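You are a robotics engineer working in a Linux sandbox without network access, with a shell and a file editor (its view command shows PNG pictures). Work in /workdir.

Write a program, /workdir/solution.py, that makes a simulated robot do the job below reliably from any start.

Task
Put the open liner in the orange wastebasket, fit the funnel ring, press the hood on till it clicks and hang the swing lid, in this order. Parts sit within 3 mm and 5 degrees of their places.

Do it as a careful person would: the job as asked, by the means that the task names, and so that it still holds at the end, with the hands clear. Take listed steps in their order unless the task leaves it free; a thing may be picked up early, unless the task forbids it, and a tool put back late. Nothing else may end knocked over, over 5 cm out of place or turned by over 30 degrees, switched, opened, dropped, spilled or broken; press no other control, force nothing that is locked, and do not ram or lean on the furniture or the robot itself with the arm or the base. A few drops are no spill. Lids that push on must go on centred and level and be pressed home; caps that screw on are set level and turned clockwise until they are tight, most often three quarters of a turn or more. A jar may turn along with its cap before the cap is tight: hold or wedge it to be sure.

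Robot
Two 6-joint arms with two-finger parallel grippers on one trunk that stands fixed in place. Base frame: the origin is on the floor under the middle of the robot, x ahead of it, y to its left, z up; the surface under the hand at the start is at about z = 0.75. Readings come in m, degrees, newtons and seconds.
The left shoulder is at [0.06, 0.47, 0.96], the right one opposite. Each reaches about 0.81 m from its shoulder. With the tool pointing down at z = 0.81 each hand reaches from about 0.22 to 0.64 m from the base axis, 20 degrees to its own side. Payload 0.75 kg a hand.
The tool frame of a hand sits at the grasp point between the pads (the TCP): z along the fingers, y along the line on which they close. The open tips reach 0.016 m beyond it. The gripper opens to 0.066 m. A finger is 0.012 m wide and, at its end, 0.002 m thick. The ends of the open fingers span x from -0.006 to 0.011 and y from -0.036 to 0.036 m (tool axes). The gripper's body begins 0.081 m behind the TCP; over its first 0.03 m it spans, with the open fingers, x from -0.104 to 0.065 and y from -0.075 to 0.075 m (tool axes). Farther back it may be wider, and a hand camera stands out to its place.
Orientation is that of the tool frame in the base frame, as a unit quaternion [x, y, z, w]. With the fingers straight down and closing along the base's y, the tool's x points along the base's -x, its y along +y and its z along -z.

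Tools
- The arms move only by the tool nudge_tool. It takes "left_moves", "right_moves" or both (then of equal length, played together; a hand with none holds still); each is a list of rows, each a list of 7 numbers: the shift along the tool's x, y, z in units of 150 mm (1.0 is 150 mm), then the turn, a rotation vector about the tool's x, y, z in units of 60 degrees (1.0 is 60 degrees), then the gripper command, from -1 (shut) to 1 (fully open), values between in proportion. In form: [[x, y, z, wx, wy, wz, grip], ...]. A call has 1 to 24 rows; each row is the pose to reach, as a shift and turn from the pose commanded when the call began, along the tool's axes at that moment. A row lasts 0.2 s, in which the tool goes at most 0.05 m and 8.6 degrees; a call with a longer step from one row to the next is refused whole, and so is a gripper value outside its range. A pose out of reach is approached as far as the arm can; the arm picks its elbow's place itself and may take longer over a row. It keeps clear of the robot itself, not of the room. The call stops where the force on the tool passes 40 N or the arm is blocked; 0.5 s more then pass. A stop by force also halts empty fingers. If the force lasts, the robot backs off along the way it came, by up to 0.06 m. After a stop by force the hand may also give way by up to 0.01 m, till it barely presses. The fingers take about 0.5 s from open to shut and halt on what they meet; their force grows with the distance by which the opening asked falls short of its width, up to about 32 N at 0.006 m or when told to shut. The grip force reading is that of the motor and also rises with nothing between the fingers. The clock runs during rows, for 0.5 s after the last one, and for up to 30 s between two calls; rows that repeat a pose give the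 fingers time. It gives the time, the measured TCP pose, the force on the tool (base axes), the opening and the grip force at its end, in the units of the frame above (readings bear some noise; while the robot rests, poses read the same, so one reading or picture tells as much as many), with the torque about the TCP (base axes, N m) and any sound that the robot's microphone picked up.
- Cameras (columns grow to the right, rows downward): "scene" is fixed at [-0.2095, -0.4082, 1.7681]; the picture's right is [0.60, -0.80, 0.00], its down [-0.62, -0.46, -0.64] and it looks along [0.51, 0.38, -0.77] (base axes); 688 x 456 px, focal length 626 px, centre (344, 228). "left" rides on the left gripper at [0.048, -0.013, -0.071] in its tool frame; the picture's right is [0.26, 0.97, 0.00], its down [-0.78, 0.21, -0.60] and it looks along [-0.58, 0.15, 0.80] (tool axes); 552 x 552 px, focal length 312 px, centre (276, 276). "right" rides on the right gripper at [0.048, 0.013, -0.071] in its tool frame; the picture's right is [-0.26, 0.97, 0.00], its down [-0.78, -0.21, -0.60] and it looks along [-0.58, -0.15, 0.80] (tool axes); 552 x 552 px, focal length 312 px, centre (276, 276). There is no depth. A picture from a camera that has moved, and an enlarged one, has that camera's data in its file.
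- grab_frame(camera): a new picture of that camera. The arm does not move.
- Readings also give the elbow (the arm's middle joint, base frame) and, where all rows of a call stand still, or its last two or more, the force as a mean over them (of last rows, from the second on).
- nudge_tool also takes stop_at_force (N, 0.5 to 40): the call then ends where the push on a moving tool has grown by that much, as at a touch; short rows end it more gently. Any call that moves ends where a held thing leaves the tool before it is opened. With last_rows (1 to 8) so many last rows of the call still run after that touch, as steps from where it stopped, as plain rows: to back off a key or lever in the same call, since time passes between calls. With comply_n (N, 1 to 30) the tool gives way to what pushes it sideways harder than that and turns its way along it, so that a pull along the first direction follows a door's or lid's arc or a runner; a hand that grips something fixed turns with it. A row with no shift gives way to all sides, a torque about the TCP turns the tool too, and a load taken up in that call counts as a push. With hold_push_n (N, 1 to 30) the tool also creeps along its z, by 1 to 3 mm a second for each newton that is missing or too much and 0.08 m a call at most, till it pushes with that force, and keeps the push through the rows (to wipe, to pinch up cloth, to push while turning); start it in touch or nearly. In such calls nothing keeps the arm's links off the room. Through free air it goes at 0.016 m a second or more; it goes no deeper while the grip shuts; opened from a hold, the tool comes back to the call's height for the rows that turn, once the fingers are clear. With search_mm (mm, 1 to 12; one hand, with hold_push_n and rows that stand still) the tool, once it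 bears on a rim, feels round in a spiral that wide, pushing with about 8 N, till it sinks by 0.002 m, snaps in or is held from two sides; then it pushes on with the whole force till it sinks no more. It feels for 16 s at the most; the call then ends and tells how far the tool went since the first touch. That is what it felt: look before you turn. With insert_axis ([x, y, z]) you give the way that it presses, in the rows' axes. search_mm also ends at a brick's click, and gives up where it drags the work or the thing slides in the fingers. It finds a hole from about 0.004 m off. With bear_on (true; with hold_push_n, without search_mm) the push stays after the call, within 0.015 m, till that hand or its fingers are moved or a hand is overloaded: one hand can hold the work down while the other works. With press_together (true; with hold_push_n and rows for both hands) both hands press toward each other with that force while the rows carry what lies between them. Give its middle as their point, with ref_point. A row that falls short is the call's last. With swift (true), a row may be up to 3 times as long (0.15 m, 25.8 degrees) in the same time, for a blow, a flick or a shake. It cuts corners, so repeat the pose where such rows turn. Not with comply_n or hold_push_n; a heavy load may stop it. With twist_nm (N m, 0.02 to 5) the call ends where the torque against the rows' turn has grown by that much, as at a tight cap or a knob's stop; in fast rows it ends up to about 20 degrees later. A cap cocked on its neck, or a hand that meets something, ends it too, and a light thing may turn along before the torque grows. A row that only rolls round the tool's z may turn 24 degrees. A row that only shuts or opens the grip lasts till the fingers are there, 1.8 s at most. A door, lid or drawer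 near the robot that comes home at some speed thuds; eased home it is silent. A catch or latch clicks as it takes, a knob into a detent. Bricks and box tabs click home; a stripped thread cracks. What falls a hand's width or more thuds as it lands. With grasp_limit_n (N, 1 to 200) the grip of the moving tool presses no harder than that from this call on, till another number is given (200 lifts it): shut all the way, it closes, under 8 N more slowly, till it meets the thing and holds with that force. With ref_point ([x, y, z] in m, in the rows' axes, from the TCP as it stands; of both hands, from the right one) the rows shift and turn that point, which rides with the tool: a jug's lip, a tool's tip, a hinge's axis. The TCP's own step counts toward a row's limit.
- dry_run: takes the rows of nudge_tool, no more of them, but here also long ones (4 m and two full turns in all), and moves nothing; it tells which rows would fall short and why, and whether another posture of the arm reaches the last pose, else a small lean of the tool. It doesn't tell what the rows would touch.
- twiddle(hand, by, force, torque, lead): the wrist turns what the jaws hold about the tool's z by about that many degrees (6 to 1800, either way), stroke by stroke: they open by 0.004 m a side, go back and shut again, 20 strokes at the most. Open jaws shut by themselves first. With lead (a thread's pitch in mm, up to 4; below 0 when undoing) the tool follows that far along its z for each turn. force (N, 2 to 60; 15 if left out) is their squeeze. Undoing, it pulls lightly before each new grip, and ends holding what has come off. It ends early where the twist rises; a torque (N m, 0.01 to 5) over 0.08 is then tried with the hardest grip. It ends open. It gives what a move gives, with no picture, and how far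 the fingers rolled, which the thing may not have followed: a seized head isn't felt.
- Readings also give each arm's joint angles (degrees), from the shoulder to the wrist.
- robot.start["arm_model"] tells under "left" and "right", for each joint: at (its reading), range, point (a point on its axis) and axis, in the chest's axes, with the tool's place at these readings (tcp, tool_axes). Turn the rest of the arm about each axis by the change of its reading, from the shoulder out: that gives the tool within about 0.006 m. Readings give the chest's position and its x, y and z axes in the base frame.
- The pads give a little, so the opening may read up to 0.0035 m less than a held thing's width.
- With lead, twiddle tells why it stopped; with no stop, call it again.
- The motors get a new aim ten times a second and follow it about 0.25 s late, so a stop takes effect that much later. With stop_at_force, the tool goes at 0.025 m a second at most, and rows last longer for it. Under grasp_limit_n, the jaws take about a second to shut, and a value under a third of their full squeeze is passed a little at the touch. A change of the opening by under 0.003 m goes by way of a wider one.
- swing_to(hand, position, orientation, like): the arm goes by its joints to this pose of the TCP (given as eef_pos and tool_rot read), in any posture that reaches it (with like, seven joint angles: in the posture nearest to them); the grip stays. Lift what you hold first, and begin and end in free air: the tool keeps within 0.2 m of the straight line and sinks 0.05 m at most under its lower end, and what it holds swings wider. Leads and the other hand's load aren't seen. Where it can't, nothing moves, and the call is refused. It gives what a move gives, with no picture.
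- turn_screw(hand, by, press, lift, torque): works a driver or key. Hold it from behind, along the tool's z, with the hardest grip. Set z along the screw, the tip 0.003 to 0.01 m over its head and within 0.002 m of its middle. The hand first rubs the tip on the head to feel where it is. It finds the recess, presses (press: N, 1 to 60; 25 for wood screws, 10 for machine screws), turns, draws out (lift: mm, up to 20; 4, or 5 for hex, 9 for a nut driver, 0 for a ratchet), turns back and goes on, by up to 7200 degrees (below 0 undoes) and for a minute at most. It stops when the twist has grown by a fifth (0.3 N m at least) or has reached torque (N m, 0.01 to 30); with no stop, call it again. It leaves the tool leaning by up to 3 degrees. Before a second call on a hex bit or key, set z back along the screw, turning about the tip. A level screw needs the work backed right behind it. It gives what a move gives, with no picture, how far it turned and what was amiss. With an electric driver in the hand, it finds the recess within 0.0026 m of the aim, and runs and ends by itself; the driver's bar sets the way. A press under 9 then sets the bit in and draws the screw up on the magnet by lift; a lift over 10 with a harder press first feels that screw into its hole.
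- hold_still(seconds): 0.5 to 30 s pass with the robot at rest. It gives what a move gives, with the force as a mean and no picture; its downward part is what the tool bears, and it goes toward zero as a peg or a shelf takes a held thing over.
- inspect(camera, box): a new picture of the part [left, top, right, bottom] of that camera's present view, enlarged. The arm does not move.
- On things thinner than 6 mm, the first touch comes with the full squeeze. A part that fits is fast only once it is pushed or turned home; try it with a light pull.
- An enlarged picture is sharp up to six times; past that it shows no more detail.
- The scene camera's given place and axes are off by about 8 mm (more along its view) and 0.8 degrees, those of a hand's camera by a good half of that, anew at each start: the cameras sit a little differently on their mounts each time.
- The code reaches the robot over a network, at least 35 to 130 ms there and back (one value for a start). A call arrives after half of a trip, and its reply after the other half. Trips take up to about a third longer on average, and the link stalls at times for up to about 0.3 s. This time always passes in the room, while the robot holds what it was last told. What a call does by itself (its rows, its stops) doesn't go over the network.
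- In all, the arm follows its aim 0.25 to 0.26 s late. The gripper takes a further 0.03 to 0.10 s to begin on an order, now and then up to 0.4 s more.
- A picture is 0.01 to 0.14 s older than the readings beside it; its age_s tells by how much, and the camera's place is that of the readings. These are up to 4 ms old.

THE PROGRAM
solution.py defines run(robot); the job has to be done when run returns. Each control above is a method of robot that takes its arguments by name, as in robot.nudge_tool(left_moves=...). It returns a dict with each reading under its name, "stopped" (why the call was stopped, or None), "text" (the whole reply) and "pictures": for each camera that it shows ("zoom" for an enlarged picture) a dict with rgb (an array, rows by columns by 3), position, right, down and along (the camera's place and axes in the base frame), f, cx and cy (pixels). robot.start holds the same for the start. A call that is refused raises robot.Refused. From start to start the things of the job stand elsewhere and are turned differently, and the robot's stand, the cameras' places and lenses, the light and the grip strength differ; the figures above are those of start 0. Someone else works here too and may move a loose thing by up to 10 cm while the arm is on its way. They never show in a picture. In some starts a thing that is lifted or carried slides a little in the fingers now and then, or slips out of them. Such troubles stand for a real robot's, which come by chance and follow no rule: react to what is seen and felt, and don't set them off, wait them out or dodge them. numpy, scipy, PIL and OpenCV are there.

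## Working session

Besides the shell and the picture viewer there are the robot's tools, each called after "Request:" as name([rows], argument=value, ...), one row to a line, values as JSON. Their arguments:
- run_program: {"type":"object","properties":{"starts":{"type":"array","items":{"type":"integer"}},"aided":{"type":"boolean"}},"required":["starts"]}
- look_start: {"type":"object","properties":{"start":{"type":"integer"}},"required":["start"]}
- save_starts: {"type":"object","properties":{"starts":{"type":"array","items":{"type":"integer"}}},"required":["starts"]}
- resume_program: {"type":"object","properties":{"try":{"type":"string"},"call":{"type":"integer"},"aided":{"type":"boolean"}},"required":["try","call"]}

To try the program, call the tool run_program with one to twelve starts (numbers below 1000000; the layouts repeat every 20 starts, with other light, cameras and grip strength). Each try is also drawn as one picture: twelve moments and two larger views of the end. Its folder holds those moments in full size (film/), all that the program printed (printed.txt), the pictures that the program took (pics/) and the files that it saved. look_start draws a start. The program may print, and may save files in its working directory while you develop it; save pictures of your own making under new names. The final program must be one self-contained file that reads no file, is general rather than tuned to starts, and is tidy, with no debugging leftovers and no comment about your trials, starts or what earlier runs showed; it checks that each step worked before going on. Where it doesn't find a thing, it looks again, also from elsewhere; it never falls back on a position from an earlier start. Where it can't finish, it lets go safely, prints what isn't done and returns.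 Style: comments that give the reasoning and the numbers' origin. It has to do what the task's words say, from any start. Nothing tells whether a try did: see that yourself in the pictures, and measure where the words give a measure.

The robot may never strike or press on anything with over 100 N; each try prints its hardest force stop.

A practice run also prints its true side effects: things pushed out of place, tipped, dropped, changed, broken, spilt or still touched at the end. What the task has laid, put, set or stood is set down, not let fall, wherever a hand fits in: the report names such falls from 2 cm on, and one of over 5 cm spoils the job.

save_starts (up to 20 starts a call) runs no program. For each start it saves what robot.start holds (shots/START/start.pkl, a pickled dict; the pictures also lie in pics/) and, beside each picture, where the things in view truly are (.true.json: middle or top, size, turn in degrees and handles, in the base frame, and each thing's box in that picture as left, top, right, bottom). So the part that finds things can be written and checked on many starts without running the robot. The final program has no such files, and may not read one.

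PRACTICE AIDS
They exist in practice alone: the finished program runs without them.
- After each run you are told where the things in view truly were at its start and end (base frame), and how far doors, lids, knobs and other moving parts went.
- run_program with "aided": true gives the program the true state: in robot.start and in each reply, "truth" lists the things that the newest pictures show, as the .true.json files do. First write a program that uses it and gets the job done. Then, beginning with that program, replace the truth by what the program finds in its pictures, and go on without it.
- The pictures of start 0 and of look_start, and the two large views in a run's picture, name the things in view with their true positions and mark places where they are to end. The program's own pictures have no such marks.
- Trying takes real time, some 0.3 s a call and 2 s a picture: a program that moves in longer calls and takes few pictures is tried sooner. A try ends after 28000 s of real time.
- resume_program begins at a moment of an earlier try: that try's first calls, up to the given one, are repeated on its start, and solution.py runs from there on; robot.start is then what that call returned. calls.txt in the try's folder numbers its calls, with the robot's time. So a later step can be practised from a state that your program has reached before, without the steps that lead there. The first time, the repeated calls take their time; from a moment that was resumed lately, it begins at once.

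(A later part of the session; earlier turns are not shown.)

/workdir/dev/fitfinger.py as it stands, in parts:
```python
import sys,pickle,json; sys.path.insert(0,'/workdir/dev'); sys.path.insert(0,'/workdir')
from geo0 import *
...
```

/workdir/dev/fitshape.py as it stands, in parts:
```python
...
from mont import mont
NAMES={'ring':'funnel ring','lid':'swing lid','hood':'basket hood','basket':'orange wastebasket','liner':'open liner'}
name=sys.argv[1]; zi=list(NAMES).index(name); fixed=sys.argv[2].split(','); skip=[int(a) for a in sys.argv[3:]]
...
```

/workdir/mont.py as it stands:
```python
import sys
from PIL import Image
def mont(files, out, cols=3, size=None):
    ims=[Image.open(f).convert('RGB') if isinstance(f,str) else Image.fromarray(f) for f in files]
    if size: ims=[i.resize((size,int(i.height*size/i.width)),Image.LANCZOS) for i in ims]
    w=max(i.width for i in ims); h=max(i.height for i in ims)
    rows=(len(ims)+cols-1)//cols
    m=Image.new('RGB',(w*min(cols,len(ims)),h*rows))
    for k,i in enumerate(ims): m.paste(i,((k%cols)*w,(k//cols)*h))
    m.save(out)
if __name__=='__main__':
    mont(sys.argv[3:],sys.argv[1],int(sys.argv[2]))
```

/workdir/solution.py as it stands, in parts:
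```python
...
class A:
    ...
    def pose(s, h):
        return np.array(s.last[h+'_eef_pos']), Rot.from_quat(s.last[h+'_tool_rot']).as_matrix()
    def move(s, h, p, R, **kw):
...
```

```bash
cd /workdir; mkdir -p src; cat > src/a_geometry.py <<'EOF'
import itertools

import cv2
import numpy as np
from scipy.spatial.transform import Rotation

MM = 0.001
DEG = np.pi / 180
TABLE = 0.75  # height of the work surface, from the robot's description
HANDS = ("left", "right")


# ---------------------------------------------------------------- rigid motions

def pose(position=(0, 0, 0), turn=(0, 0, 0)):
    """4 x 4 pose from a position and a rotation vector."""
    result = np.eye(4)
    result[:3, :3] = Rotation.from_rotvec(turn).as_matrix()
    result[:3, 3] = position
    return result


def shift(x=0.0, y=0.0, z=0.0):
    return pose((x, y, z))


def spin(x=0.0, y=0.0, z=0.0):
    return pose(turn=(x, y, z))


def inverse(frame):
    result = np.eye(4)
    result[:3, :3] = frame[:3, :3].T
    result[:3, 3] = -frame[:3, :3].T @ frame[:3, 3]
    return result


def apply(frame, points):
    return np.asarray(points) @ frame[:3, :3].T + frame[:3, 3]


def offset(frame, other):
    """Shift and rotation vector that lead from frame to other, in the frame's axes."""
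    step = inverse(frame) @ other
    return np.r_[step[:3, 3], Rotation.from_matrix(step[:3, :3]).as_rotvec()]


def moved(frame, step):
    """The reverse of offset."""
    return frame @ pose(step[:3], step[3:])


def from_axes(x, y, z, position):
    """Pose from axes that are rounded, hence not quite square to each other."""
    return pose(position, Rotation.from_matrix(np.c_[x, y, z]).as_rotvec())


def heading(frame):
    return np.arctan2(frame[1, 0], frame[0, 0])


def unit(vectors):
    return vectors / np.maximum(np.linalg.norm(vectors, axis=-1, keepdims=True), 1e-12)


def dot(a, b):
    return (a * b).sum(-1)


# ---------------------------------------------------------------- shapes

def outline(half_x, half_y, z, radius=0):
    """Level rectangle, with rounded corners if a radius is given."""
    points = []
    for k, (sx, sy) in enumerate(((1, 1), (-1, 1), (-1, -1), (1, -1))):
        for angle in np.linspace(k, k + 1, 5 if radius else 1) * np.pi / 2:
            points.append((sx * (half_x - radius) + radius * np.cos(angle),
                           sy * (half_y - radius) + radius * np.sin(angle), z))
    return points


def skin(*loops):
    """Triangles that join each closed loop to the next."""
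    return [triangle for a, b in zip(loops, loops[1:]) for i in range(len(a))
            for triangle in ((a[i - 1], a[i], b[i]), (a[i - 1], b[i], b[i - 1]))]


def cap(loop):
    return [(loop[0], a, b) for a, b in zip(loop[1:], loop[2:])]


def slab(x0, x1, top, bottom):
    """Prism along x; top and bottom give the y >= 0 half of its symmetric section."""
    top, bottom = ([(-y, z) for y, z in half[::-1] if y > 0] + half for half in (top, bottom))
    ends = [[(x, y, z) for y, z in top + bottom[::-1]] for x in (x0, x1)]
    return skin(*ends) + [triangle for e in ends for i in range(len(top) - 1)
                          for triangle in cap([e[i], e[i + 1], e[-2 - i], e[-1 - i]])]


def rod(x0, x1, z, radius):
    ends = [[(x, radius * np.cos(a), z + radius * np.sin(a))
             for a in np.arange(14) * np.pi / 7] for x in (x0, x1)]
    return skin(*ends) + cap(ends[1])


def behind(triangles, eye, points):
    """Which points have a triangle between them and the eye."""
    rays, corners = points - eye, triangles - eye
    sides = np.cross(corners, np.roll(corners, -1, 1))
    volume = dot(sides[:, 0], corners[:, 2])
    a, b, c = (rays @ (sides[:, k] * np.sign(volume)[:, None]).T for k in range(3))
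    # A point's own faces must not count, so the last 0.4 mm of the ray are left out.
    reach = 1 - 0.4 * MM / np.linalg.norm(rays, axis=1, keepdims=True)
    return ((a > 0) & (b > 0) & (c > 0) & (np.abs(volume) < (a + b + c) * reach)).any(1)


class Shape:
    """A part's surface (given in mm) and points every 3 mm along its edges.

    The origin is the middle of the part's foot, x runs along its long side.
    `painted` are the faces that show the part's colour from above (all, if left out).
    """

    def __init__(self, name, colour, triangles, painted=None):
        self.name, self.colour = name, colour
        self.triangles = np.array(triangles, float) * MM
        self.painted = self.triangles if painted is None else np.array(painted, float) * MM
        self.size = np.abs(self.triangles).max((0, 1))
        wings = {}
        for triangle in self.triangles.round(7):
            for k in range(3):
                ends = tuple(sorted(map(tuple, (triangle[k - 2], triangle[k - 1]))))
                wings.setdefault(ends, []).append(triangle[k])
        samples = []
        for (a, b), tips in wings.items():
            a, span = np.array(a), np.subtract(b, a)
            along, tips = unit(span), np.array([tips[0], tips[-1]]) - a
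            faces = unit(tips - np.outer(tips @ along, along))
            count = int(np.linalg.norm(span) / (3 * MM) + 0.5)
            if faces[0] @ faces[1] > -0.995:
                samples += [(a + span * (i + 0.5) / count, along, *faces) for i in range(count)]
        self.points, self.along, self.face_a, self.face_b = np.array(samples).transpose(1, 0, 2)
        # The facets of a rounded corner show as an edge only on the contour.
        self.sharp = dot(self.face_a, self.face_b) > -0.88

    def visible(self, eye):
        """Indices of the edge points seen from eye, and which of them lie on a contour."""
        across = np.cross(self.along, self.points - eye)
        contour = dot(across, self.face_a) * dot(across, self.face_b) > 0
        index = np.flatnonzero(contour | self.sharp)
        index = index[~behind(self.triangles, eye, self.points[index])]
        return index, contour[index]


def make_shapes():
    """The five parts. The sizes were measured by fitting these forms to enlarged pictures."""
    foot, floor = outline(67.3, 54.5, 0, 7), outline(65, 52.5, 4, 5)
    basket = (cap(foot) + cap(floor)
              + skin(foot, outline(75, 62.5, 150, 8.5), outline(72.5, 60, 150, 6), floor))
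    foot = outline(58, 45.5, 0, 6)
    liner = cap(foot) + skin(foot, outline(59, 46.5, 132, 6))
    section = [outline(*corner) for corner in (
        (75, 62.5, 25), (66.2, 53.7, 25), (66.2, 53.7, 22.5), (67.3, 54.8, 22.49),
        (44.5, 32.3, 0.8), (46.4, 34.4, 0), (69.3, 56.8, 22.5), (75, 62.5, 22.5))]
    ring, flange = skin(*section, section[0]), skin(*section[:2])
    section = [outline(*corner) for corner in (
        (79, 66.5, 0), (78.6, 66.2, 18), (59.2, 49.5, 18), (59.2, 49.5, 15.5),
        (76, 63.5, 15.5), (76, 63.5, 0))]
    gable = [(3.1, 46.3), (3.11, 51), (7.8, 56.8), (55.5, 18.01)]
    hood = skin(*section, section[0])
    lid = (slab(-58.2, 58.2, [(0, 30.8), (46, 2.6)], [(0, 27), (44.8, 0)])
           + slab(-21.6, 21.6, [(2.7, 44.2)], [(2.7, 29)]))
    for side in (1, -1):
        hood += slab(side * 59.3, side * 64.2, gable, [(y, 18) for y, _ in gable])
        lid += rod(side * 58.2, side * 68, 28.9, 2.4)
    return (Shape("wastebasket", "orange", basket), Shape("liner", "black", liner),
            Shape("funnel ring", "white", ring, flange), Shape("hood", "slate", hood),
            Shape("swing lid", "orange", lid))


BASKET, LINER, RING, HOOD, LID = make_shapes()

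# A finger's outline as its own camera sees it, in the tool frame with y counted from the
# pad: the back, the end and the front edge. Triangulated from pictures at several openings.
FINGER_EDGES = np.array([[(15.4, 16.4, -18), (9.1, 2.1, 14)],
                         [(7.6, 0.4, 16), (-0.9, 0.4, 16)],
                         [(-3.1, 0.7, 11), (-15.6, 4.1, -25)]]) * MM


def gripper_surface(opening):
    """Triangles that wrap the fingers and the hand a little generously, in the tool frame."""
    def section(x0, x1, y0, y1, z):
        return [(x0, y0, z), (x1, y0, z), (x1, y1, z), (x0, y1, z)]

    finger = [section(-3.5, 10, -0.7, 3, 17.3), section(-15.5, 17, 0, 18.5, -18),
              section(-23, 21, 0, 32, -36), section(-34, 21, 0, 42, -72)]
    finger = np.array(skin(*finger) + cap(finger[0])) + (0, opening / 2 / MM, 0)
    body = [section(-34, 21, -75, 75, -72), section(-45, 30, -75, 75, -115),
            section(-30, 30, -30, 30, -116), section(-30, 30, -30, 30, -220)]
    return np.concatenate([finger, finger * (1, -1, 1), skin(*body) + cap(body[0])]) * MM
EOF
cat > src/b_vision.py <<'EOF'


# ---------------------------------------------------------------- pictures

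def sample(image, pixels):
    """Bilinear lookup; pixels has the shape (rows, columns, 2)."""
    return cv2.remap(image, pixels.astype(np.float32), None, cv2.INTER_LINEAR,
                     borderMode=cv2.BORDER_REPLICATE)


def soft_step(value, low, high):
    """-1 up to low, +1 from high on."""
    return np.clip(2 * (value - low) / (high - low) - 1, -1, 1)


class Body:
    """Something whose pose is estimated: a camera, or a part with its shape.

    `doubt` holds the standard deviations of the pose along and about its own axes.
    """

    def __init__(self, frame, doubt, shape=None):
        self.pose, self.doubt, self.shape = frame, np.array(doubt, float), shape


STANDING = (0.05, 0.05, 0.2 * MM, 0.1 * DEG, 0.1 * DEG, 0.5)  # free only on its support
FIXED = (0.01 * MM,) * 3 + (0.01 * DEG,) * 3


class Picture:
    """A picture, its camera, and the grippers (triangles in the camera's frame) that hide things."""

    def __init__(self, data, camera, screens=()):
        self.rgb, self.camera, self.screens = data["rgb"], camera, list(screens)
        self.focal = data["f"]
        self.centre = np.array([data["cx"], data["cy"]]) - 0.5  # pixel centres are whole numbers
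        self.limit = np.array(self.rgb.shape[1::-1])
        # The root evens out the noise and lifts edges in the dark parts.
        root = cv2.GaussianBlur(np.sqrt(self.rgb.astype(np.float32) / 255 + 0.01), (0, 0), 0.9)
        self.slope = [cv2.Sobel(root, cv2.CV_32F, *order) / 8 for order in ((1, 0), (0, 1))]
        self.noise = float(np.median(np.linalg.norm(self.slope[0], axis=2)))
        self.colours = {}

    def pixels(self, points):
        """Points of the camera's frame in the picture."""
        return self.centre + self.focal * points[..., :2] / np.maximum(points[..., 2:], 1 * MM)

    def paint(self, triangles, scale=1.0, corner=(0, 0), size=None):
        """Mask of triangles (camera frame), scaled and cut out from corner on."""
        size = np.ceil(self.limit * scale).astype(int) if size is None else size
        mask = np.zeros(size[::-1], np.uint8)
        corners = (self.pixels(triangles) + 0.5) * scale - 0.5 - corner
        for triangle in np.round(np.clip(corners, -1e5, 1e5) * 8).astype(np.int32):
            cv2.fillConvexPoly(mask, triangle, 1, shift=3)
        return mask

    def colour(self, name):
        """Map from -1 to 1 of how much a pixel looks like the named colour."""
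        if not self.colours:
            rgb = cv2.GaussianBlur(self.rgb.astype(np.float32), (0, 0), 1.2) + 4
            # The light's cast and strength come from the grey table: it fills most of the
            # picture's dull (chroma under 0.3) and not dark pixels.
            light = rgb.mean(2)
            dull = (np.ptp(rgb, axis=2) < 0.3 * rgb.max(2)) & (light > 0.6 * np.percentile(light, 85))
            rgb /= np.median(rgb[dull], 0) if dull.any() else light.mean()
            red, green, blue = rgb.transpose(2, 0, 1)
            light = rgb.mean(2)
            around = cv2.medianBlur(np.uint8(np.clip(light * 120, 0, 255)), 41) / np.float32(120)
            self.colours = {
                "orange": np.minimum(soft_step(np.log(red / green), 0.12, 0.4), soft_step(red, 0.2, 0.4)),
                "black": -soft_step(red, 0.25, 0.5),
                "slate": np.minimum(soft_step(np.log(blue / red), 0.03, 0.2), -soft_step(blue, 1.0, 1.3)),
                "white": np.minimum(soft_step(light / np.maximum(around, 0.85), 1.0, 1.2),
                                    -soft_step(np.abs(np.log(red / blue)), 0.2, 0.4))}
        return self.colours[name]

    def edges(self, body, others, reach):
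        """Looks for the body's edges within reach pixels of where its pose puts them.

        Returns the edge points that should show (body frame), the edges' normals in the
        picture, the pixels found, their weights (0: none found) and the contour flags.
        """
        shape, view = body.shape, inverse(self.camera.pose) @ body.pose
        index, contour = shape.visible(inverse(view)[:3, 3])
        points = apply(view, shape.points[index])
        pixels = self.pixels(points)
        shown = (points[:, 2] > 0.02) & ((pixels > 3) & (pixels < self.limit - 4)).all(1)
        for screen in self.screens + [apply(inverse(self.camera.pose) @ other.pose, other.shape.triangles)
                                      for other in others if other is not body]:
            shown[shown] = ~behind(screen, np.zeros(3), points[shown])
        index, contour, pixels = index[shown], contour[shown], pixels[shown]
        if not len(index):
            return np.zeros((0, 3)), pixels, pixels, np.zeros(0), contour
        along = unit(self.pixels(apply(view, shape.points[index] + 0.1 * MM * shape.along[index])) - pixels)
        normal = along[:, ::-1] * (-1, 1)
        steps = np.arange(-reach, reach + 0.25, 0.5)
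        line = pixels[:, None] + normal[:, None] * steps[:, None]
        # Three parallel lines are averaged, against the grain.
        slope = np.stack([sum(sample(s, line + k * along[:, None]) for k in (-2, 0, 2)) / 3
                          for s in self.slope], -1)
        strength, stray = (np.linalg.norm(dot(slope, way[:, None, None]), axis=2) for way in (normal, along))
        middle = strength[:, 1:-1]
        peak = ((middle > strength[:, :-2]) & (middle >= strength[:, 2:])
                & (middle > 2.5 * stray[:, 1:-1]) & (middle > 0.002 + 1.5 * self.noise))
        # An edge counts fully from a slope of 0.03 a pixel on; among those the nearest wins.
        merit = peak * np.minimum(middle / 0.03, 1) * np.exp(-2 * (steps[1:-1] / reach) ** 2)
        best, rows = merit.argmax(1) + 1, np.arange(len(index))
        a, b, c = (strength[rows, best + k] for k in (-1, 0, 1))
        distance = steps[best] + np.clip(0.25 * (a - c) / np.minimum(a - 2 * b + c, -1e-9), -0.5, 0.5)
        weight = (merit.max(1) > 0) * np.minimum(b / 0.03, 1)
        return shape.points[index], normal, pixels + normal * distance[:, None], weight, contour

    def support(self, body, others=()):
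        """Share of the body's contour that an edge confirms, and how many points show."""
        points, normal, found, weight, contour = self.edges(body, others, 3)
        miss = dot(self.pixels(apply(inverse(self.camera.pose) @ body.pose, points)) - found, normal)
        hits = (weight > 0) & (np.abs(miss) < 1.3 * max(1, self.focal / 450))
        return (hits[contour].mean() if contour.any() else 0.0), int(contour.sum())


def fit(pictures, parts, reaches=(12, 9, 6, 4, 3, 2.5)):
    """Moves cameras and parts, each as its doubt allows, till the parts' edges meet the pictures'.

    Gauss-Newton on the distances across the edges, with Cauchy weights against clutter.
    Each entry of reaches is one new search for the edges, that many pixels wide.
    """
    bodies = list({id(b): b for b in [p.camera for p in pictures] + list(parts)}.values())
    slot = {id(body): slice(6 * k, 6 * k + 6) for k, body in enumerate(bodies)}
    priors = [body.pose for body in bodies]
    stiffness = np.concatenate([body.doubt for body in bodies]) ** -2.0
    for reach in reaches:
        matches = [(picture, part, picture.edges(part, parts, reach)) for picture in pictures for part in parts]
        for _ in range(3):
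            hessian = np.diag(stiffness)
            gradient = stiffness * np.concatenate([offset(a, b.pose) for a, b in zip(priors, bodies)])
            for picture, part, (points, normal, found, weight, contour) in matches:
                view = inverse(picture.camera.pose) @ part.pose
                seen = apply(view, points)
                miss = dot(picture.pixels(seen) - found, normal)
                pull = np.c_[normal, -dot(normal, seen[:, :2]) / seen[:, 2]] * picture.focal / seen[:, 2:]
                own = pull @ view[:3, :3]
                jacobian = np.zeros((len(points), len(gradient)))
                jacobian[:, slot[id(picture.camera)]] = -np.c_[pull, np.cross(seen, pull)]
                jacobian[:, slot[id(part)]] = np.c_[own, np.cross(points, own)]
                # Neighbouring points err alike, so each counts as a reading good to 2 px only.
                trust = weight * np.where(contour, 1, 0.5) / (1 + (4 * miss / reach) ** 2) / 2 ** 2
                hessian += jacobian.T @ (jacobian * trust[:, None])
                gradient += jacobian.T @ (miss * trust)
            step = -np.linalg.solve(hessian, gradient)
            for body in bodies:
                body.pose = moved(body.pose, step[slot[id(body)]])


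def guesses(picture, shape, rests, region, count=4):
    """The poses on the table at which the shape's colour and outline suit the picture best.

    A mask of the shape, ringed by a band that should have another colour, is slid over
    the colour map at a third of the size. Perspective changes the mask, so it is drawn
    anew for each 7 cm cell of the region ((x0, x1), (y0, y1)) and each 15 degrees.
    """
    scale, margin, cell = 1 / 3, 150, 0.07
    colour = cv2.resize(picture.colour(shape.colour), None, fx=scale, fy=scale, interpolation=cv2.INTER_AREA)
    for screen in picture.screens:
        colour[picture.paint(screen, scale, size=np.array(colour.shape[::-1])) > 0] = 0
    colour = np.pad(colour, margin)
    to_camera, found = inverse(picture.camera.pose), []
    axes = [np.linspace(low + cell / 2, high - cell / 2, max(1, round((high - low) / cell)))
            for low, high in region]
    for (x, y), rest in itertools.product(itertools.product(*axes), rests):
        top = apply(shift(x, y, TABLE) @ rest, shape.painted.reshape(-1, 3))
        middle = apply(to_camera, np.array([x, y, top[:, 2].mean()]))
        spot = picture.pixels(middle)
        if middle[2] < 0.1 or (spot < 0).any() or (spot > picture.limit).any():
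            continue
        slide = int(0.7 * cell * picture.focal * scale / middle[2]) + 1
        for yaw in np.arange(0, 180 if rest[2, 2] ** 2 > 0.99 else 360, 15) * DEG:
            view = to_camera @ shift(x, y, TABLE) @ spin(z=yaw) @ rest
            pixels = picture.pixels(apply(view, shape.triangles.reshape(-1, 3))) * scale
            corner = np.floor(pixels.min(0)).astype(int) - 5
            size = np.ceil(pixels.max(0)).astype(int) + 5 - corner
            low, high = corner + margin - slide, corner + margin + size + slide
            if (low < 0).any() or (high > colour.shape[::-1]).any():
                continue
            window = colour[low[1]:high[1], low[0]:high[0]]
            if (window > 0).mean() < 0.03:
                break
            mask = picture.paint(apply(view, shape.painted), scale, corner, size)
            band = cv2.dilate(mask, np.ones((7, 7), np.uint8)) - mask
            score = cv2.matchTemplate(window, np.float32(mask / mask.sum() - band / band.sum()), cv2.TM_CCORR)
            _, best, _, at = cv2.minMaxLoc(score)
            ray = picture.camera.pose[:3, :3] @ np.r_[
                (spot + (np.array(at) - slide) / scale - picture.centre) / picture.focal, 1]
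            eye = picture.camera.pose[:3, 3]
            place = eye + ray * (top[:, 2].mean() - eye[2]) / min(ray[2], -0.05)
            found.append((best / 2, shift(place[0], place[1], TABLE) @ spin(z=yaw) @ rest))
    chosen = []
    for score, frame in sorted(found, key=lambda entry: -entry[0]):
        if score > 0.2 and len(chosen) < count and all(
                np.linalg.norm(frame[:3, 3] - other[:3, 3]) > 0.03 or abs(frame[:3, 0] @ other[:3, 0]) < 0.85
                or frame[:3, 2] @ other[:3, 2] < 0.85 for other in chosen):
            chosen.append(frame)
    return chosen


def colour_match(picture, part, others=()):
    """How well the part's colour fills its painted faces and ends at their border (up to 1)."""
    to_camera = inverse(picture.camera.pose)
    mask = picture.paint(apply(to_camera @ part.pose, part.shape.painted))
    band = cv2.dilate(mask, np.ones((13, 13), np.uint8)) - mask
    for screen in picture.screens + [apply(to_camera @ o.pose, o.shape.triangles) for o in others]:
        free = 1 - picture.paint(screen)
        mask, band = mask * free, band * free
    if not mask.any() or not band.any():
        return 0.0
    colour = picture.colour(part.shape.colour)
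    return float(colour[mask > 0].mean() - colour[band > 0].mean()) / 2


def camera_mount(hand, data):
    """Pose in the tool frame of a hand's camera, corrected by where its open fingers show.

    The camera sits some mm off its given place; the fingers are the reference that counts.
    data is a picture with fully open fingers; the nominal place is from the robot's description.
    """
    side = 1 if hand == "left" else -1
    nominal = from_axes((side * 0.2566, 0.9665, 0), (-0.7756, side * 0.206, -0.5968),
                        (-0.5768, side * 0.1529, 0.8025), (0.048, -side * 0.0125, -0.0715))
    picture = Picture(data, None)
    light = cv2.GaussianBlur(np.sqrt(picture.rgb.max(2).astype(np.float32) / 255), (0, 0), 1)
    points, along = [], []
    for finger, ((a, b), count) in itertools.product((1, -1), zip(FINGER_EDGES, (24, 8, 24))):
        points += list((np.linspace(a, b, count) + (0, 0.033, 0)) * (1, finger, 1))
        along += [(b - a) * (finger, 1, finger) / 100] * count
    points, along = np.array(points), np.array(along)

    def project(error, points=points):
        return picture.pixels(apply(inverse(shift(*error[:3]) @ nominal @ spin(*error[3:])), points))

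    error = np.zeros(6)
    outward = unit(project(error, points + along) - project(error))[:, ::-1] * (-1, 1)
    grid = np.array(list(itertools.product(range(-12, 13), range(-10, 11), range(-12, 13, 2)))) * MM
    pixels = project(error, points - grid[:, None])
    contrast = sample(light, pixels + 3 * outward) - sample(light, pixels - 3 * outward)
    error[:3] = grid[np.clip(contrast, -0.15, 0.15).mean(1).argmax()]
    stiffness = np.array((10 * MM,) * 3 + (0.7 * DEG,) * 3) ** -2.0
    for reach in (5, 3, 3):
        steps = np.arange(-reach, reach + 0.1, 0.25)
        line = project(error)[:, None] + outward[:, None] * steps[:, None]
        rise = sample(light, line + 0.75 * outward[:, None]) - sample(light, line - 0.75 * outward[:, None])
        miss = steps[rise.argmax(1)]
        trust = (rise.max(1) > 0.04) / (1 + (3 * miss / reach) ** 2)
        jacobian = np.array([dot(project(error + 1e-5 * e) - project(error), outward) / 1e-5 for e in np.eye(6)])
        error += np.linalg.solve(jacobian * trust @ jacobian.T + np.diag(stiffness),
                                 jacobian @ (trust * miss) - stiffness * error)
    confirmed = (rise.max(1) > 0.04) & (np.abs(miss) < 1.1)
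    return shift(*error[:3]) @ nominal @ spin(*error[3:]), confirmed.reshape(2, -1).mean(1).min()
EOF
cat > dev/lib.py <<'EOF'
import glob,sys,pickle,json
sys.path.insert(0,'/workdir')
exec(compile(''.join(open(f).read() for f in sorted(glob.glob('/workdir/src/[a-z]_*.py'))),'core','exec'))
from mont import mont
NAMES={'funnel ring':RING,'swing lid':LID,'basket hood':HOOD,'orange wastebasket':BASKET,'open liner':LINER}
def truth(st):
    return {NAMES[t['name']]:pose(t['centre'][:2]+[.75],(0,0,t.get('yaw',93)*DEG)) for t in json.load(open(f'/workdir/shots/{st%20}/pics/000_scene.true.json'))['things'] if t['name'] in NAMES}
def toolT(s,h): return pose(s[h+'_eef_pos'],Rotation.from_quat(s[h+'_tool_rot']).as_rotvec())
def draw(pic,parts,z=1,gamma=.75,screens=False):
    im=np.uint8(255*(pic.rgb/255)**gamma)
    if screens:
        for s in pic.screens:
            cv2.drawContours(im,cv2.findContours(pic.paint(s),cv2.RETR_LIST,cv2.CHAIN_APPROX_NONE)[0],-1,(255,0,255),1)
    if z!=1: im=cv2.resize(im,None,fx=z,fy=z,interpolation=cv2.INTER_CUBIC if z>1 else cv2.INTER_AREA)
    for b in parts:
        P,n,f,w,c=pic.edges(b,parts,3)
        U=pic.pixels(apply(inverse(pic.camera.pose)@b.pose,P))
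        for u,ww,m in zip(U,w,dot(U-f,n)):
            u=np.round((u+.5)*z-.5).astype(int); im[u[1]:u[1]+1+(z>1),u[0]:u[0]+1+(z>1)]=(0,255,0) if ww>0 and abs(m)<1.3 else (0,160,255)
    return im
EOF
cat > dev/t_find.py <<'EOF'
from lib import *
import time
ims=[]
for st in map(int,sys.argv[1:]):
    s=pickle.load(open(f'/workdir/shots/{st}/start.pkl','rb')); T=truth(st)
    for h in HANDS:
        d=s['pictures'][h]; mount,q=camera_mount(h,d)
        C=toolT(s,h)@mount; out=[]; parts=[]
        pic=Picture(d,Body(C,(.01,)*3+(3*DEG,)*3),[apply(inverse(mount),gripper_surface(.066))])
        for shape in (BASKET,LINER,LID) if h=='left' else (BASKET,RING,HOOD):
            t0=time.time(); pic.camera.pose=C; res=[]
            for g in guesses(pic,shape,[np.eye(4)],((.15,.7),(-.7,.6))):
                pic.camera.pose=C; b=Body(g,STANDING,shape); fit([pic],[b]); sup=pic.support(b); cm=colour_match(pic,b); res.append((sup[0]+cm,sup,cm,b,pic.camera.pose))
            if res:
                _,sup,cm,b,cp=max(res,key=lambda r:r[0]); e=offset(T[shape],b.pose); e[5]=(e[5]+np.pi/2)%np.pi-np.pi/2
                print(st,h,round(q,2),shape.name,'err',(e[:2]/MM).round(),(e[5]/DEG).round(),'sup %.2f %d col %.2f'%(*sup,cm),'cam',(offset(C,cp)[3:]/DEG).round(1),'t %.1f'%(time.time()-t0))
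                b.pose=C@inverse(cp)@b.pose; parts.append(b)
        pic.camera.pose=C; ims.append(draw(pic,parts,screens=True))
mont(ims[:6],'/workdir/v/a.png',3)
EOF
cd dev; python3 t_find.py 0 1 4
```

```text
0 left 0.93 wastebasket err [-1.  3.] 0.0 sup 0.90 227 col 0.83 cam [ 0.2 -0.3 -0.2] t 0.9
0 left 0.93 liner err [1. 4.] 0.0 sup 0.95 258 col 0.90 cam [1.5 0.2 0.2] t 0.7
0 left 0.93 swing lid err [ 8. -4.] 1.0 sup 0.46 95 col 0.76 cam [ 0.2 -0.4 -0.4] t 0.7
0 right 0.98 wastebasket err [-2. -7.] 2.0 sup 0.92 256 col 0.92 cam [0.9 1.3 1. ] t 0.9
0 right 0.98 funnel ring err [-2. -5.] 3.0 sup 0.98 450 col 0.77 cam [0.3 0.9 0.8] t 0.3
0 right 0.98 hood err [-1. 13.] 3.0 sup 0.81 349 col 0.58 cam [0.4 1.4 1. ] t 1.0
1 left 0.91 wastebasket err [47.  4.] 0.0 sup 0.41 227 col 0.64 cam [-0.   2.7  2.3] t 1.1
1 left 0.91 liner err [4. 4.] 3.0 sup 0.87 267 col 0.75 cam [-1.8  1.8  1.3] t 0.9
1 left 0.91 swing lid err [ 1. -9.] 3.0 sup 0.73 200 col 0.87 cam [-1.6  1.1  0.6] t 0.7
1 right 0.98 wastebasket err [-21.  -4.] -10.0 sup 0.71 159 col 0.88 cam [1.3 1.9 1.8] t 0.7
1 right 0.98 funnel ring err [  0. -10.] -5.0 sup 0.98 450 col 0.70 cam [0.9 1.8 1.4] t 0.4
1 right 0.98 hood err [-2. 31.] -4.0 sup 0.68 242 col 0.52 cam [0.5 1.4 1.2] t 1.0
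4 left 1.0 wastebasket err [-26.   7.] -9.0 sup 0.27 118 col 0.68 cam [-2.2 -1.  -0.7] t 1.0
4 left 1.0 liner err [ 0. -0.] -3.0 sup 0.72 267 col 0.72 cam [1.5 1.5 1.2] t 0.8
4 left 1.0 swing lid err [-3. -9.] -3.0 sup 0.93 197 col 0.93 cam [2.4 0.8 1. ] t 0.6
4 right 1.0 wastebasket err [-3.  1.] -6.0 sup 0.45 114 col 0.89 cam [0.5 0.3 0.5] t 0.6
4 right 1.0 hood err [ 4. 23.] -0.0 sup 0.69 501 col 0.52 cam [-1.1  2.9  2.2] t 1.0
```

View /workdir/v/a.png

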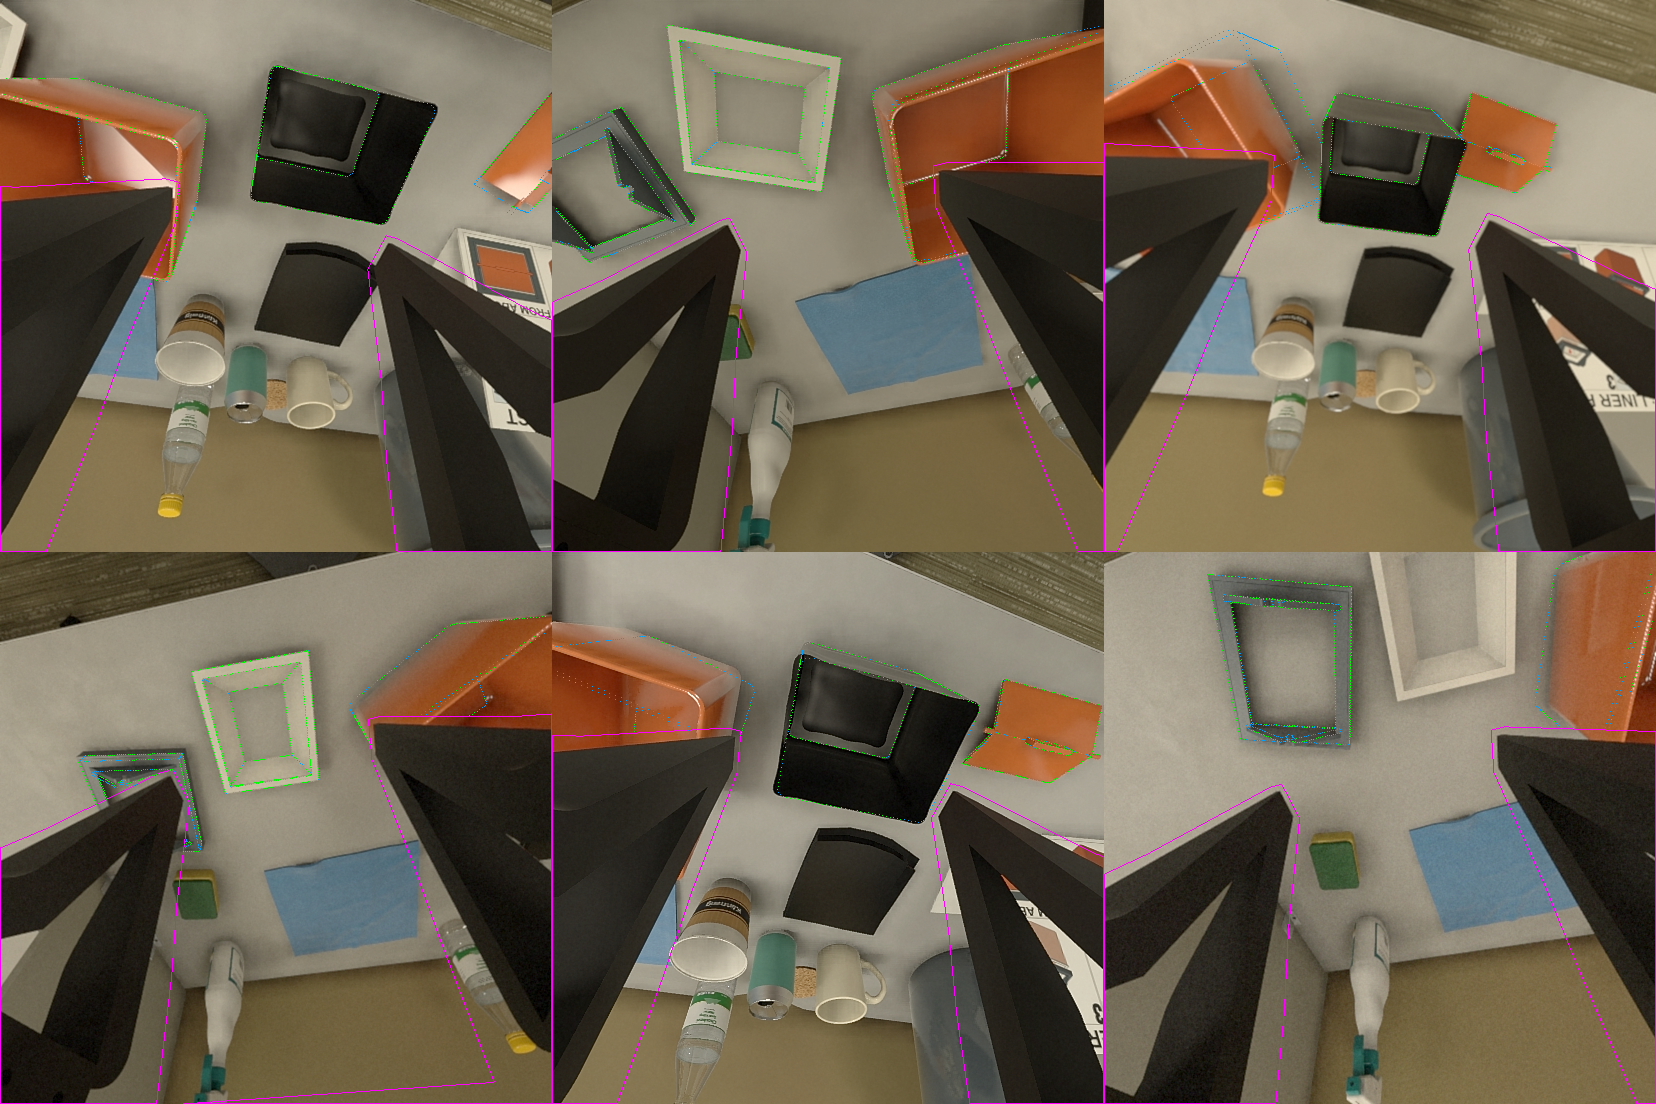

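```bash
cd /workdir; cat > src/c_arm.py <<'EOF'


# ---------------------------------------------------------------- arms

class Linkage:
    """Kinematics of one arm, sized from robot.start["arm_model"].

    The six angles turn about z, y, y, z, y, z of an arm that points straight up at zero.
    """

    def __init__(self, start, hand):
        model = start["arm_model"][hand]
        chest = from_axes(*start["chest axes"], start["chest position"])
        joints = [0, 1, 3, 4, 5, 6]  # the model's third joint is a dummy without travel
        _, shoulder, elbow, _, wrist, _ = np.array(model["point"])[joints]
        self.base = chest @ shift(*shoulder)
        self.upper, self.fore, self.palm = np.linalg.norm(
            np.diff([shoulder, elbow, wrist, model["tcp"]], axis=0), axis=1)
        # The upper arm is cranked forward; the left arm counts its three rolls the other way.
        self.crank = np.arccos(unit(elbow - shoulder)[2]) - model["at"][1] * DEG
        mirror = np.sign(model["axis"][0][2])
        self.limits = np.sort(np.array(model["range"])[joints].T * (mirror, 1, 1, mirror, 1, mirror), 0) * DEG

    def frames(self, angles):
        """Frames after each of the six joints; the last one is the tool's."""
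        a = angles
        steps = (spin(z=a[0]), spin(y=a[1]),
                 pose(self.upper * np.array([np.sin(self.crank), 0, np.cos(self.crank)]), (0, a[2], 0)),
                 spin(z=a[3]), pose((0, 0, self.fore), (0, a[4], 0)), pose((0, 0, self.palm), (0, 0, a[5])))
        return list(itertools.accumulate(steps, np.matmul, initial=self.base))[1:]

    def tool(self, angles):
        return self.frames(angles)[-1]

    def angles(self, tool):
        """Joint angles with the elbow up and the wrist bent down, or None out of reach."""
        tool = inverse(self.base) @ tool
        x, y, z = tool[:3, 3] - self.palm * tool[:3, 2]
        bend = (x * x + y * y + z * z - self.upper ** 2 - self.fore ** 2) / (2 * self.upper * self.fore)
        if abs(bend) > 1.01:
            return None
        bend = np.arccos(np.clip(bend, -1, 1))
        waist = np.arctan2(y, x)
        lean = np.arctan2(np.hypot(x, y), z) - np.arctan2(self.fore * np.sin(bend), self.upper + self.fore * np.cos(bend))
        wrist = (spin(y=-lean - bend) @ spin(z=-waist) @ tool)[:3, :3]
        return np.array([waist, lean - self.crank, bend + self.crank, np.arctan2(wrist[1, 2], wrist[0, 2]),
                         np.arccos(np.clip(wrist[2, 2], -1, 1)), np.arctan2(wrist[2, 1], -wrist[2, 0])])
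EOF
cat > dev/exp_base.py <<'EOF'

import pickle as _pk
class Log:
    """Development wrapper: records every call."""
    def __init__(s, robot):
        s._r = robot; s.start = robot.start; s.Refused = robot.Refused; s.log = [('start', {}, robot.start)]
    def __getattr__(s, name):
        def call(**kw):
            r = getattr(s._r, name)(**kw); s.log.append((name, kw, r)); return r
        return call
    def save(s): _pk.dump(s.log, open('log.pkl', 'wb'))
def toolT(s,h): return pose(s[h+'_eef_pos'],Rotation.from_quat(s[h+'_tool_rot']).as_rotvec())
EOF
cat > dev/exp1.py <<'EOF'
NAMES={'funnel ring':RING,'swing lid':LID,'basket hood':HOOD,'orange wastebasket':BASKET,'open liner':LINER}
def run(robot):
    robot = Log(robot)
    try: main(robot)
    finally: robot.save()
def main(robot):
    st = {'r': robot.start}
    K = {h: Linkage(robot.start, h) for h in HANDS}
    T = {NAMES[t['name']]: np.array(t['centre']) for t in robot.start['truth'] if t['name'] in NAMES}
    mount = {h: camera_mount(h, robot.start['pictures'][h])[0] for h in HANDS}
    def go(h, goal):
        a = K[h].angles(toolT(st['r'], h)); b = K[h].angles(goal)
        path = [K[h].tool(a+(b-a)*u) for u in np.linspace(0,1,41)]
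        L = sum(max(np.linalg.norm(o[:3])/.035, np.linalg.norm(o[3:])/(7*DEG)) for o in (offset(p,q) for p,q in zip(path,path[1:])))
        n = int(L*1.1)+1; path = [K[h].tool(a+(b-a)*u) for u in np.linspace(0,1,n+1)]
        for k in range(0, n, 20):
            ref = toolT(st['r'], h) if k else path[0]
            rows = [list(offset(path[k], p)/([.15]*3+[60*DEG]*3))+[1] for p in path[k+1:k+21]]
            st['r'] = robot.nudge_tool(**{h+'_moves': rows})
        print(h, np.round(b/DEG), np.round(offset(goal, toolT(st['r'], h))/([MM]*3+[DEG]*3),1), st['r']['stopped'])
    rng = np.random.default_rng(1)
    D = spin(y=np.pi)
    for h, other, tg in (('right','left',(RING,BASKET)), ('left','right',(LINER,BASKET))):
        sg = 1 if other=='left' else -1
        go(other, shift(.25, sg*.62, 1.12)@D)
        n = 0
        while n < 14:
            tgt = T[tg[n%2]]
            Tt = spin(*rng.normal(0,20*DEG,2))@spin(z=rng.uniform(-120,120)*DEG)@D
            d = unit(mount[h][:3,:3]@np.array([0,-.35,1]))
            cam = tgt - Tt[:3,:3]@d*rng.uniform(.28,.4)
            Tt[:3,3] = cam - Tt[:3,:3]@mount[h][:3,3]
            a = K[h].angles(Tt)
            if a is None or (a<K[h].limits[0]+.1).any() or (a>K[h].limits[1]-.1).any() or a[2]<30*DEG or a[4]<.3 or Tt[2,3]<1.02 or Tt[0,3]>.5 or Tt[2,2]>-.8: continue
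            go(h, Tt); robot.grab_frame(camera=h); n += 1
    h='left'
    go(h, shift(.38,.12,1.05)@D)
    for d in ([0,0,-3],[0,0,-1],[0,0,-1],[0,0,1],[0,0,1],[0,0,2],[0,0,2],[0,0,2],[2,0,0],[2,0,0],[2,0,0],[2,0,0],[-2,0,0],[-2,0,0],[-2,0,0],[-2,0,0],[-2,0,0],[0,0,0],[0,0,0]):
        p = toolT(st['r'], h); st['r'] = robot.nudge_tool(left_moves=[list(np.array(d)/150)+[0,0,0,1]])
        print(d, np.round(offset(p, toolT(st['r'], h))/([MM]*3+[DEG]*3),1), st['r']['left_contact_force'])
EOF
cat > mk.sh <<'EOF'
#!/bin/bash
cd /workdir; cat src/[a-z]_*.py > solution.py; [ -n "$1" ] && cat dev/exp_base.py dev/$1.py >> solution.py; python3 -m py_compile solution.py
EOF
chmod +x mk.sh; ./mk.sh exp1; cd dev; python3 - <<'EOF'
from lib import *
for st in (0,5):
    s=pickle.load(open(f'/workdir/shots/{st}/start.pkl','rb'))
    for h in HANDS:
        k=Linkage(s,h); T=toolT(s,h); a=k.angles(T); print((a/DEG).round(1),s[h+'_joint angles'],offset(T,k.tool(a)).round(4),k.upper,k.fore,k.palm,k.crank/DEG)
EOF
```

```text
[-50.7   9.9  77.8   0.1  93.5 -50.3] [50.7, 9.9, 0.0, 77.7, 0.1, 93.5, 50.3] [ 0. -0.  0.  0. -0.  0.] 0.3058728330532151 0.30003834754910913 0.19974230898835632 11.223869102414682
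[53.3 23.1 61.8  0.  96.4 52.8] [53.3, 23.1, 0.0, 61.9, 0.1, 96.4, 52.9] [-0.  0.  0.  0.  0.  0.] 0.30583227429426085 0.2999760490439195 0.19975207132843453 11.229012249735904
[-54.8  30.4  54.    0.1  97.1 -54.4] [54.7, 30.3, 0.0, 54.3, 0.0, 96.9, 54.4] [ 0.  0.  0. -0.  0.  0.] 0.30583160399147763 0.2999973499882957 0.19975830395755767 11.237085795108596
[38.4 -1.3 86.   0.  96.4 38.2] [38.4, -1.3, 0.0, 86.0, 0.0, 96.5, 38.3] [0. 0. 0. 0. 0. 0.] 0.3059053121474029 0.2999510793446158 0.19973970561708557 11.224512920256773
```

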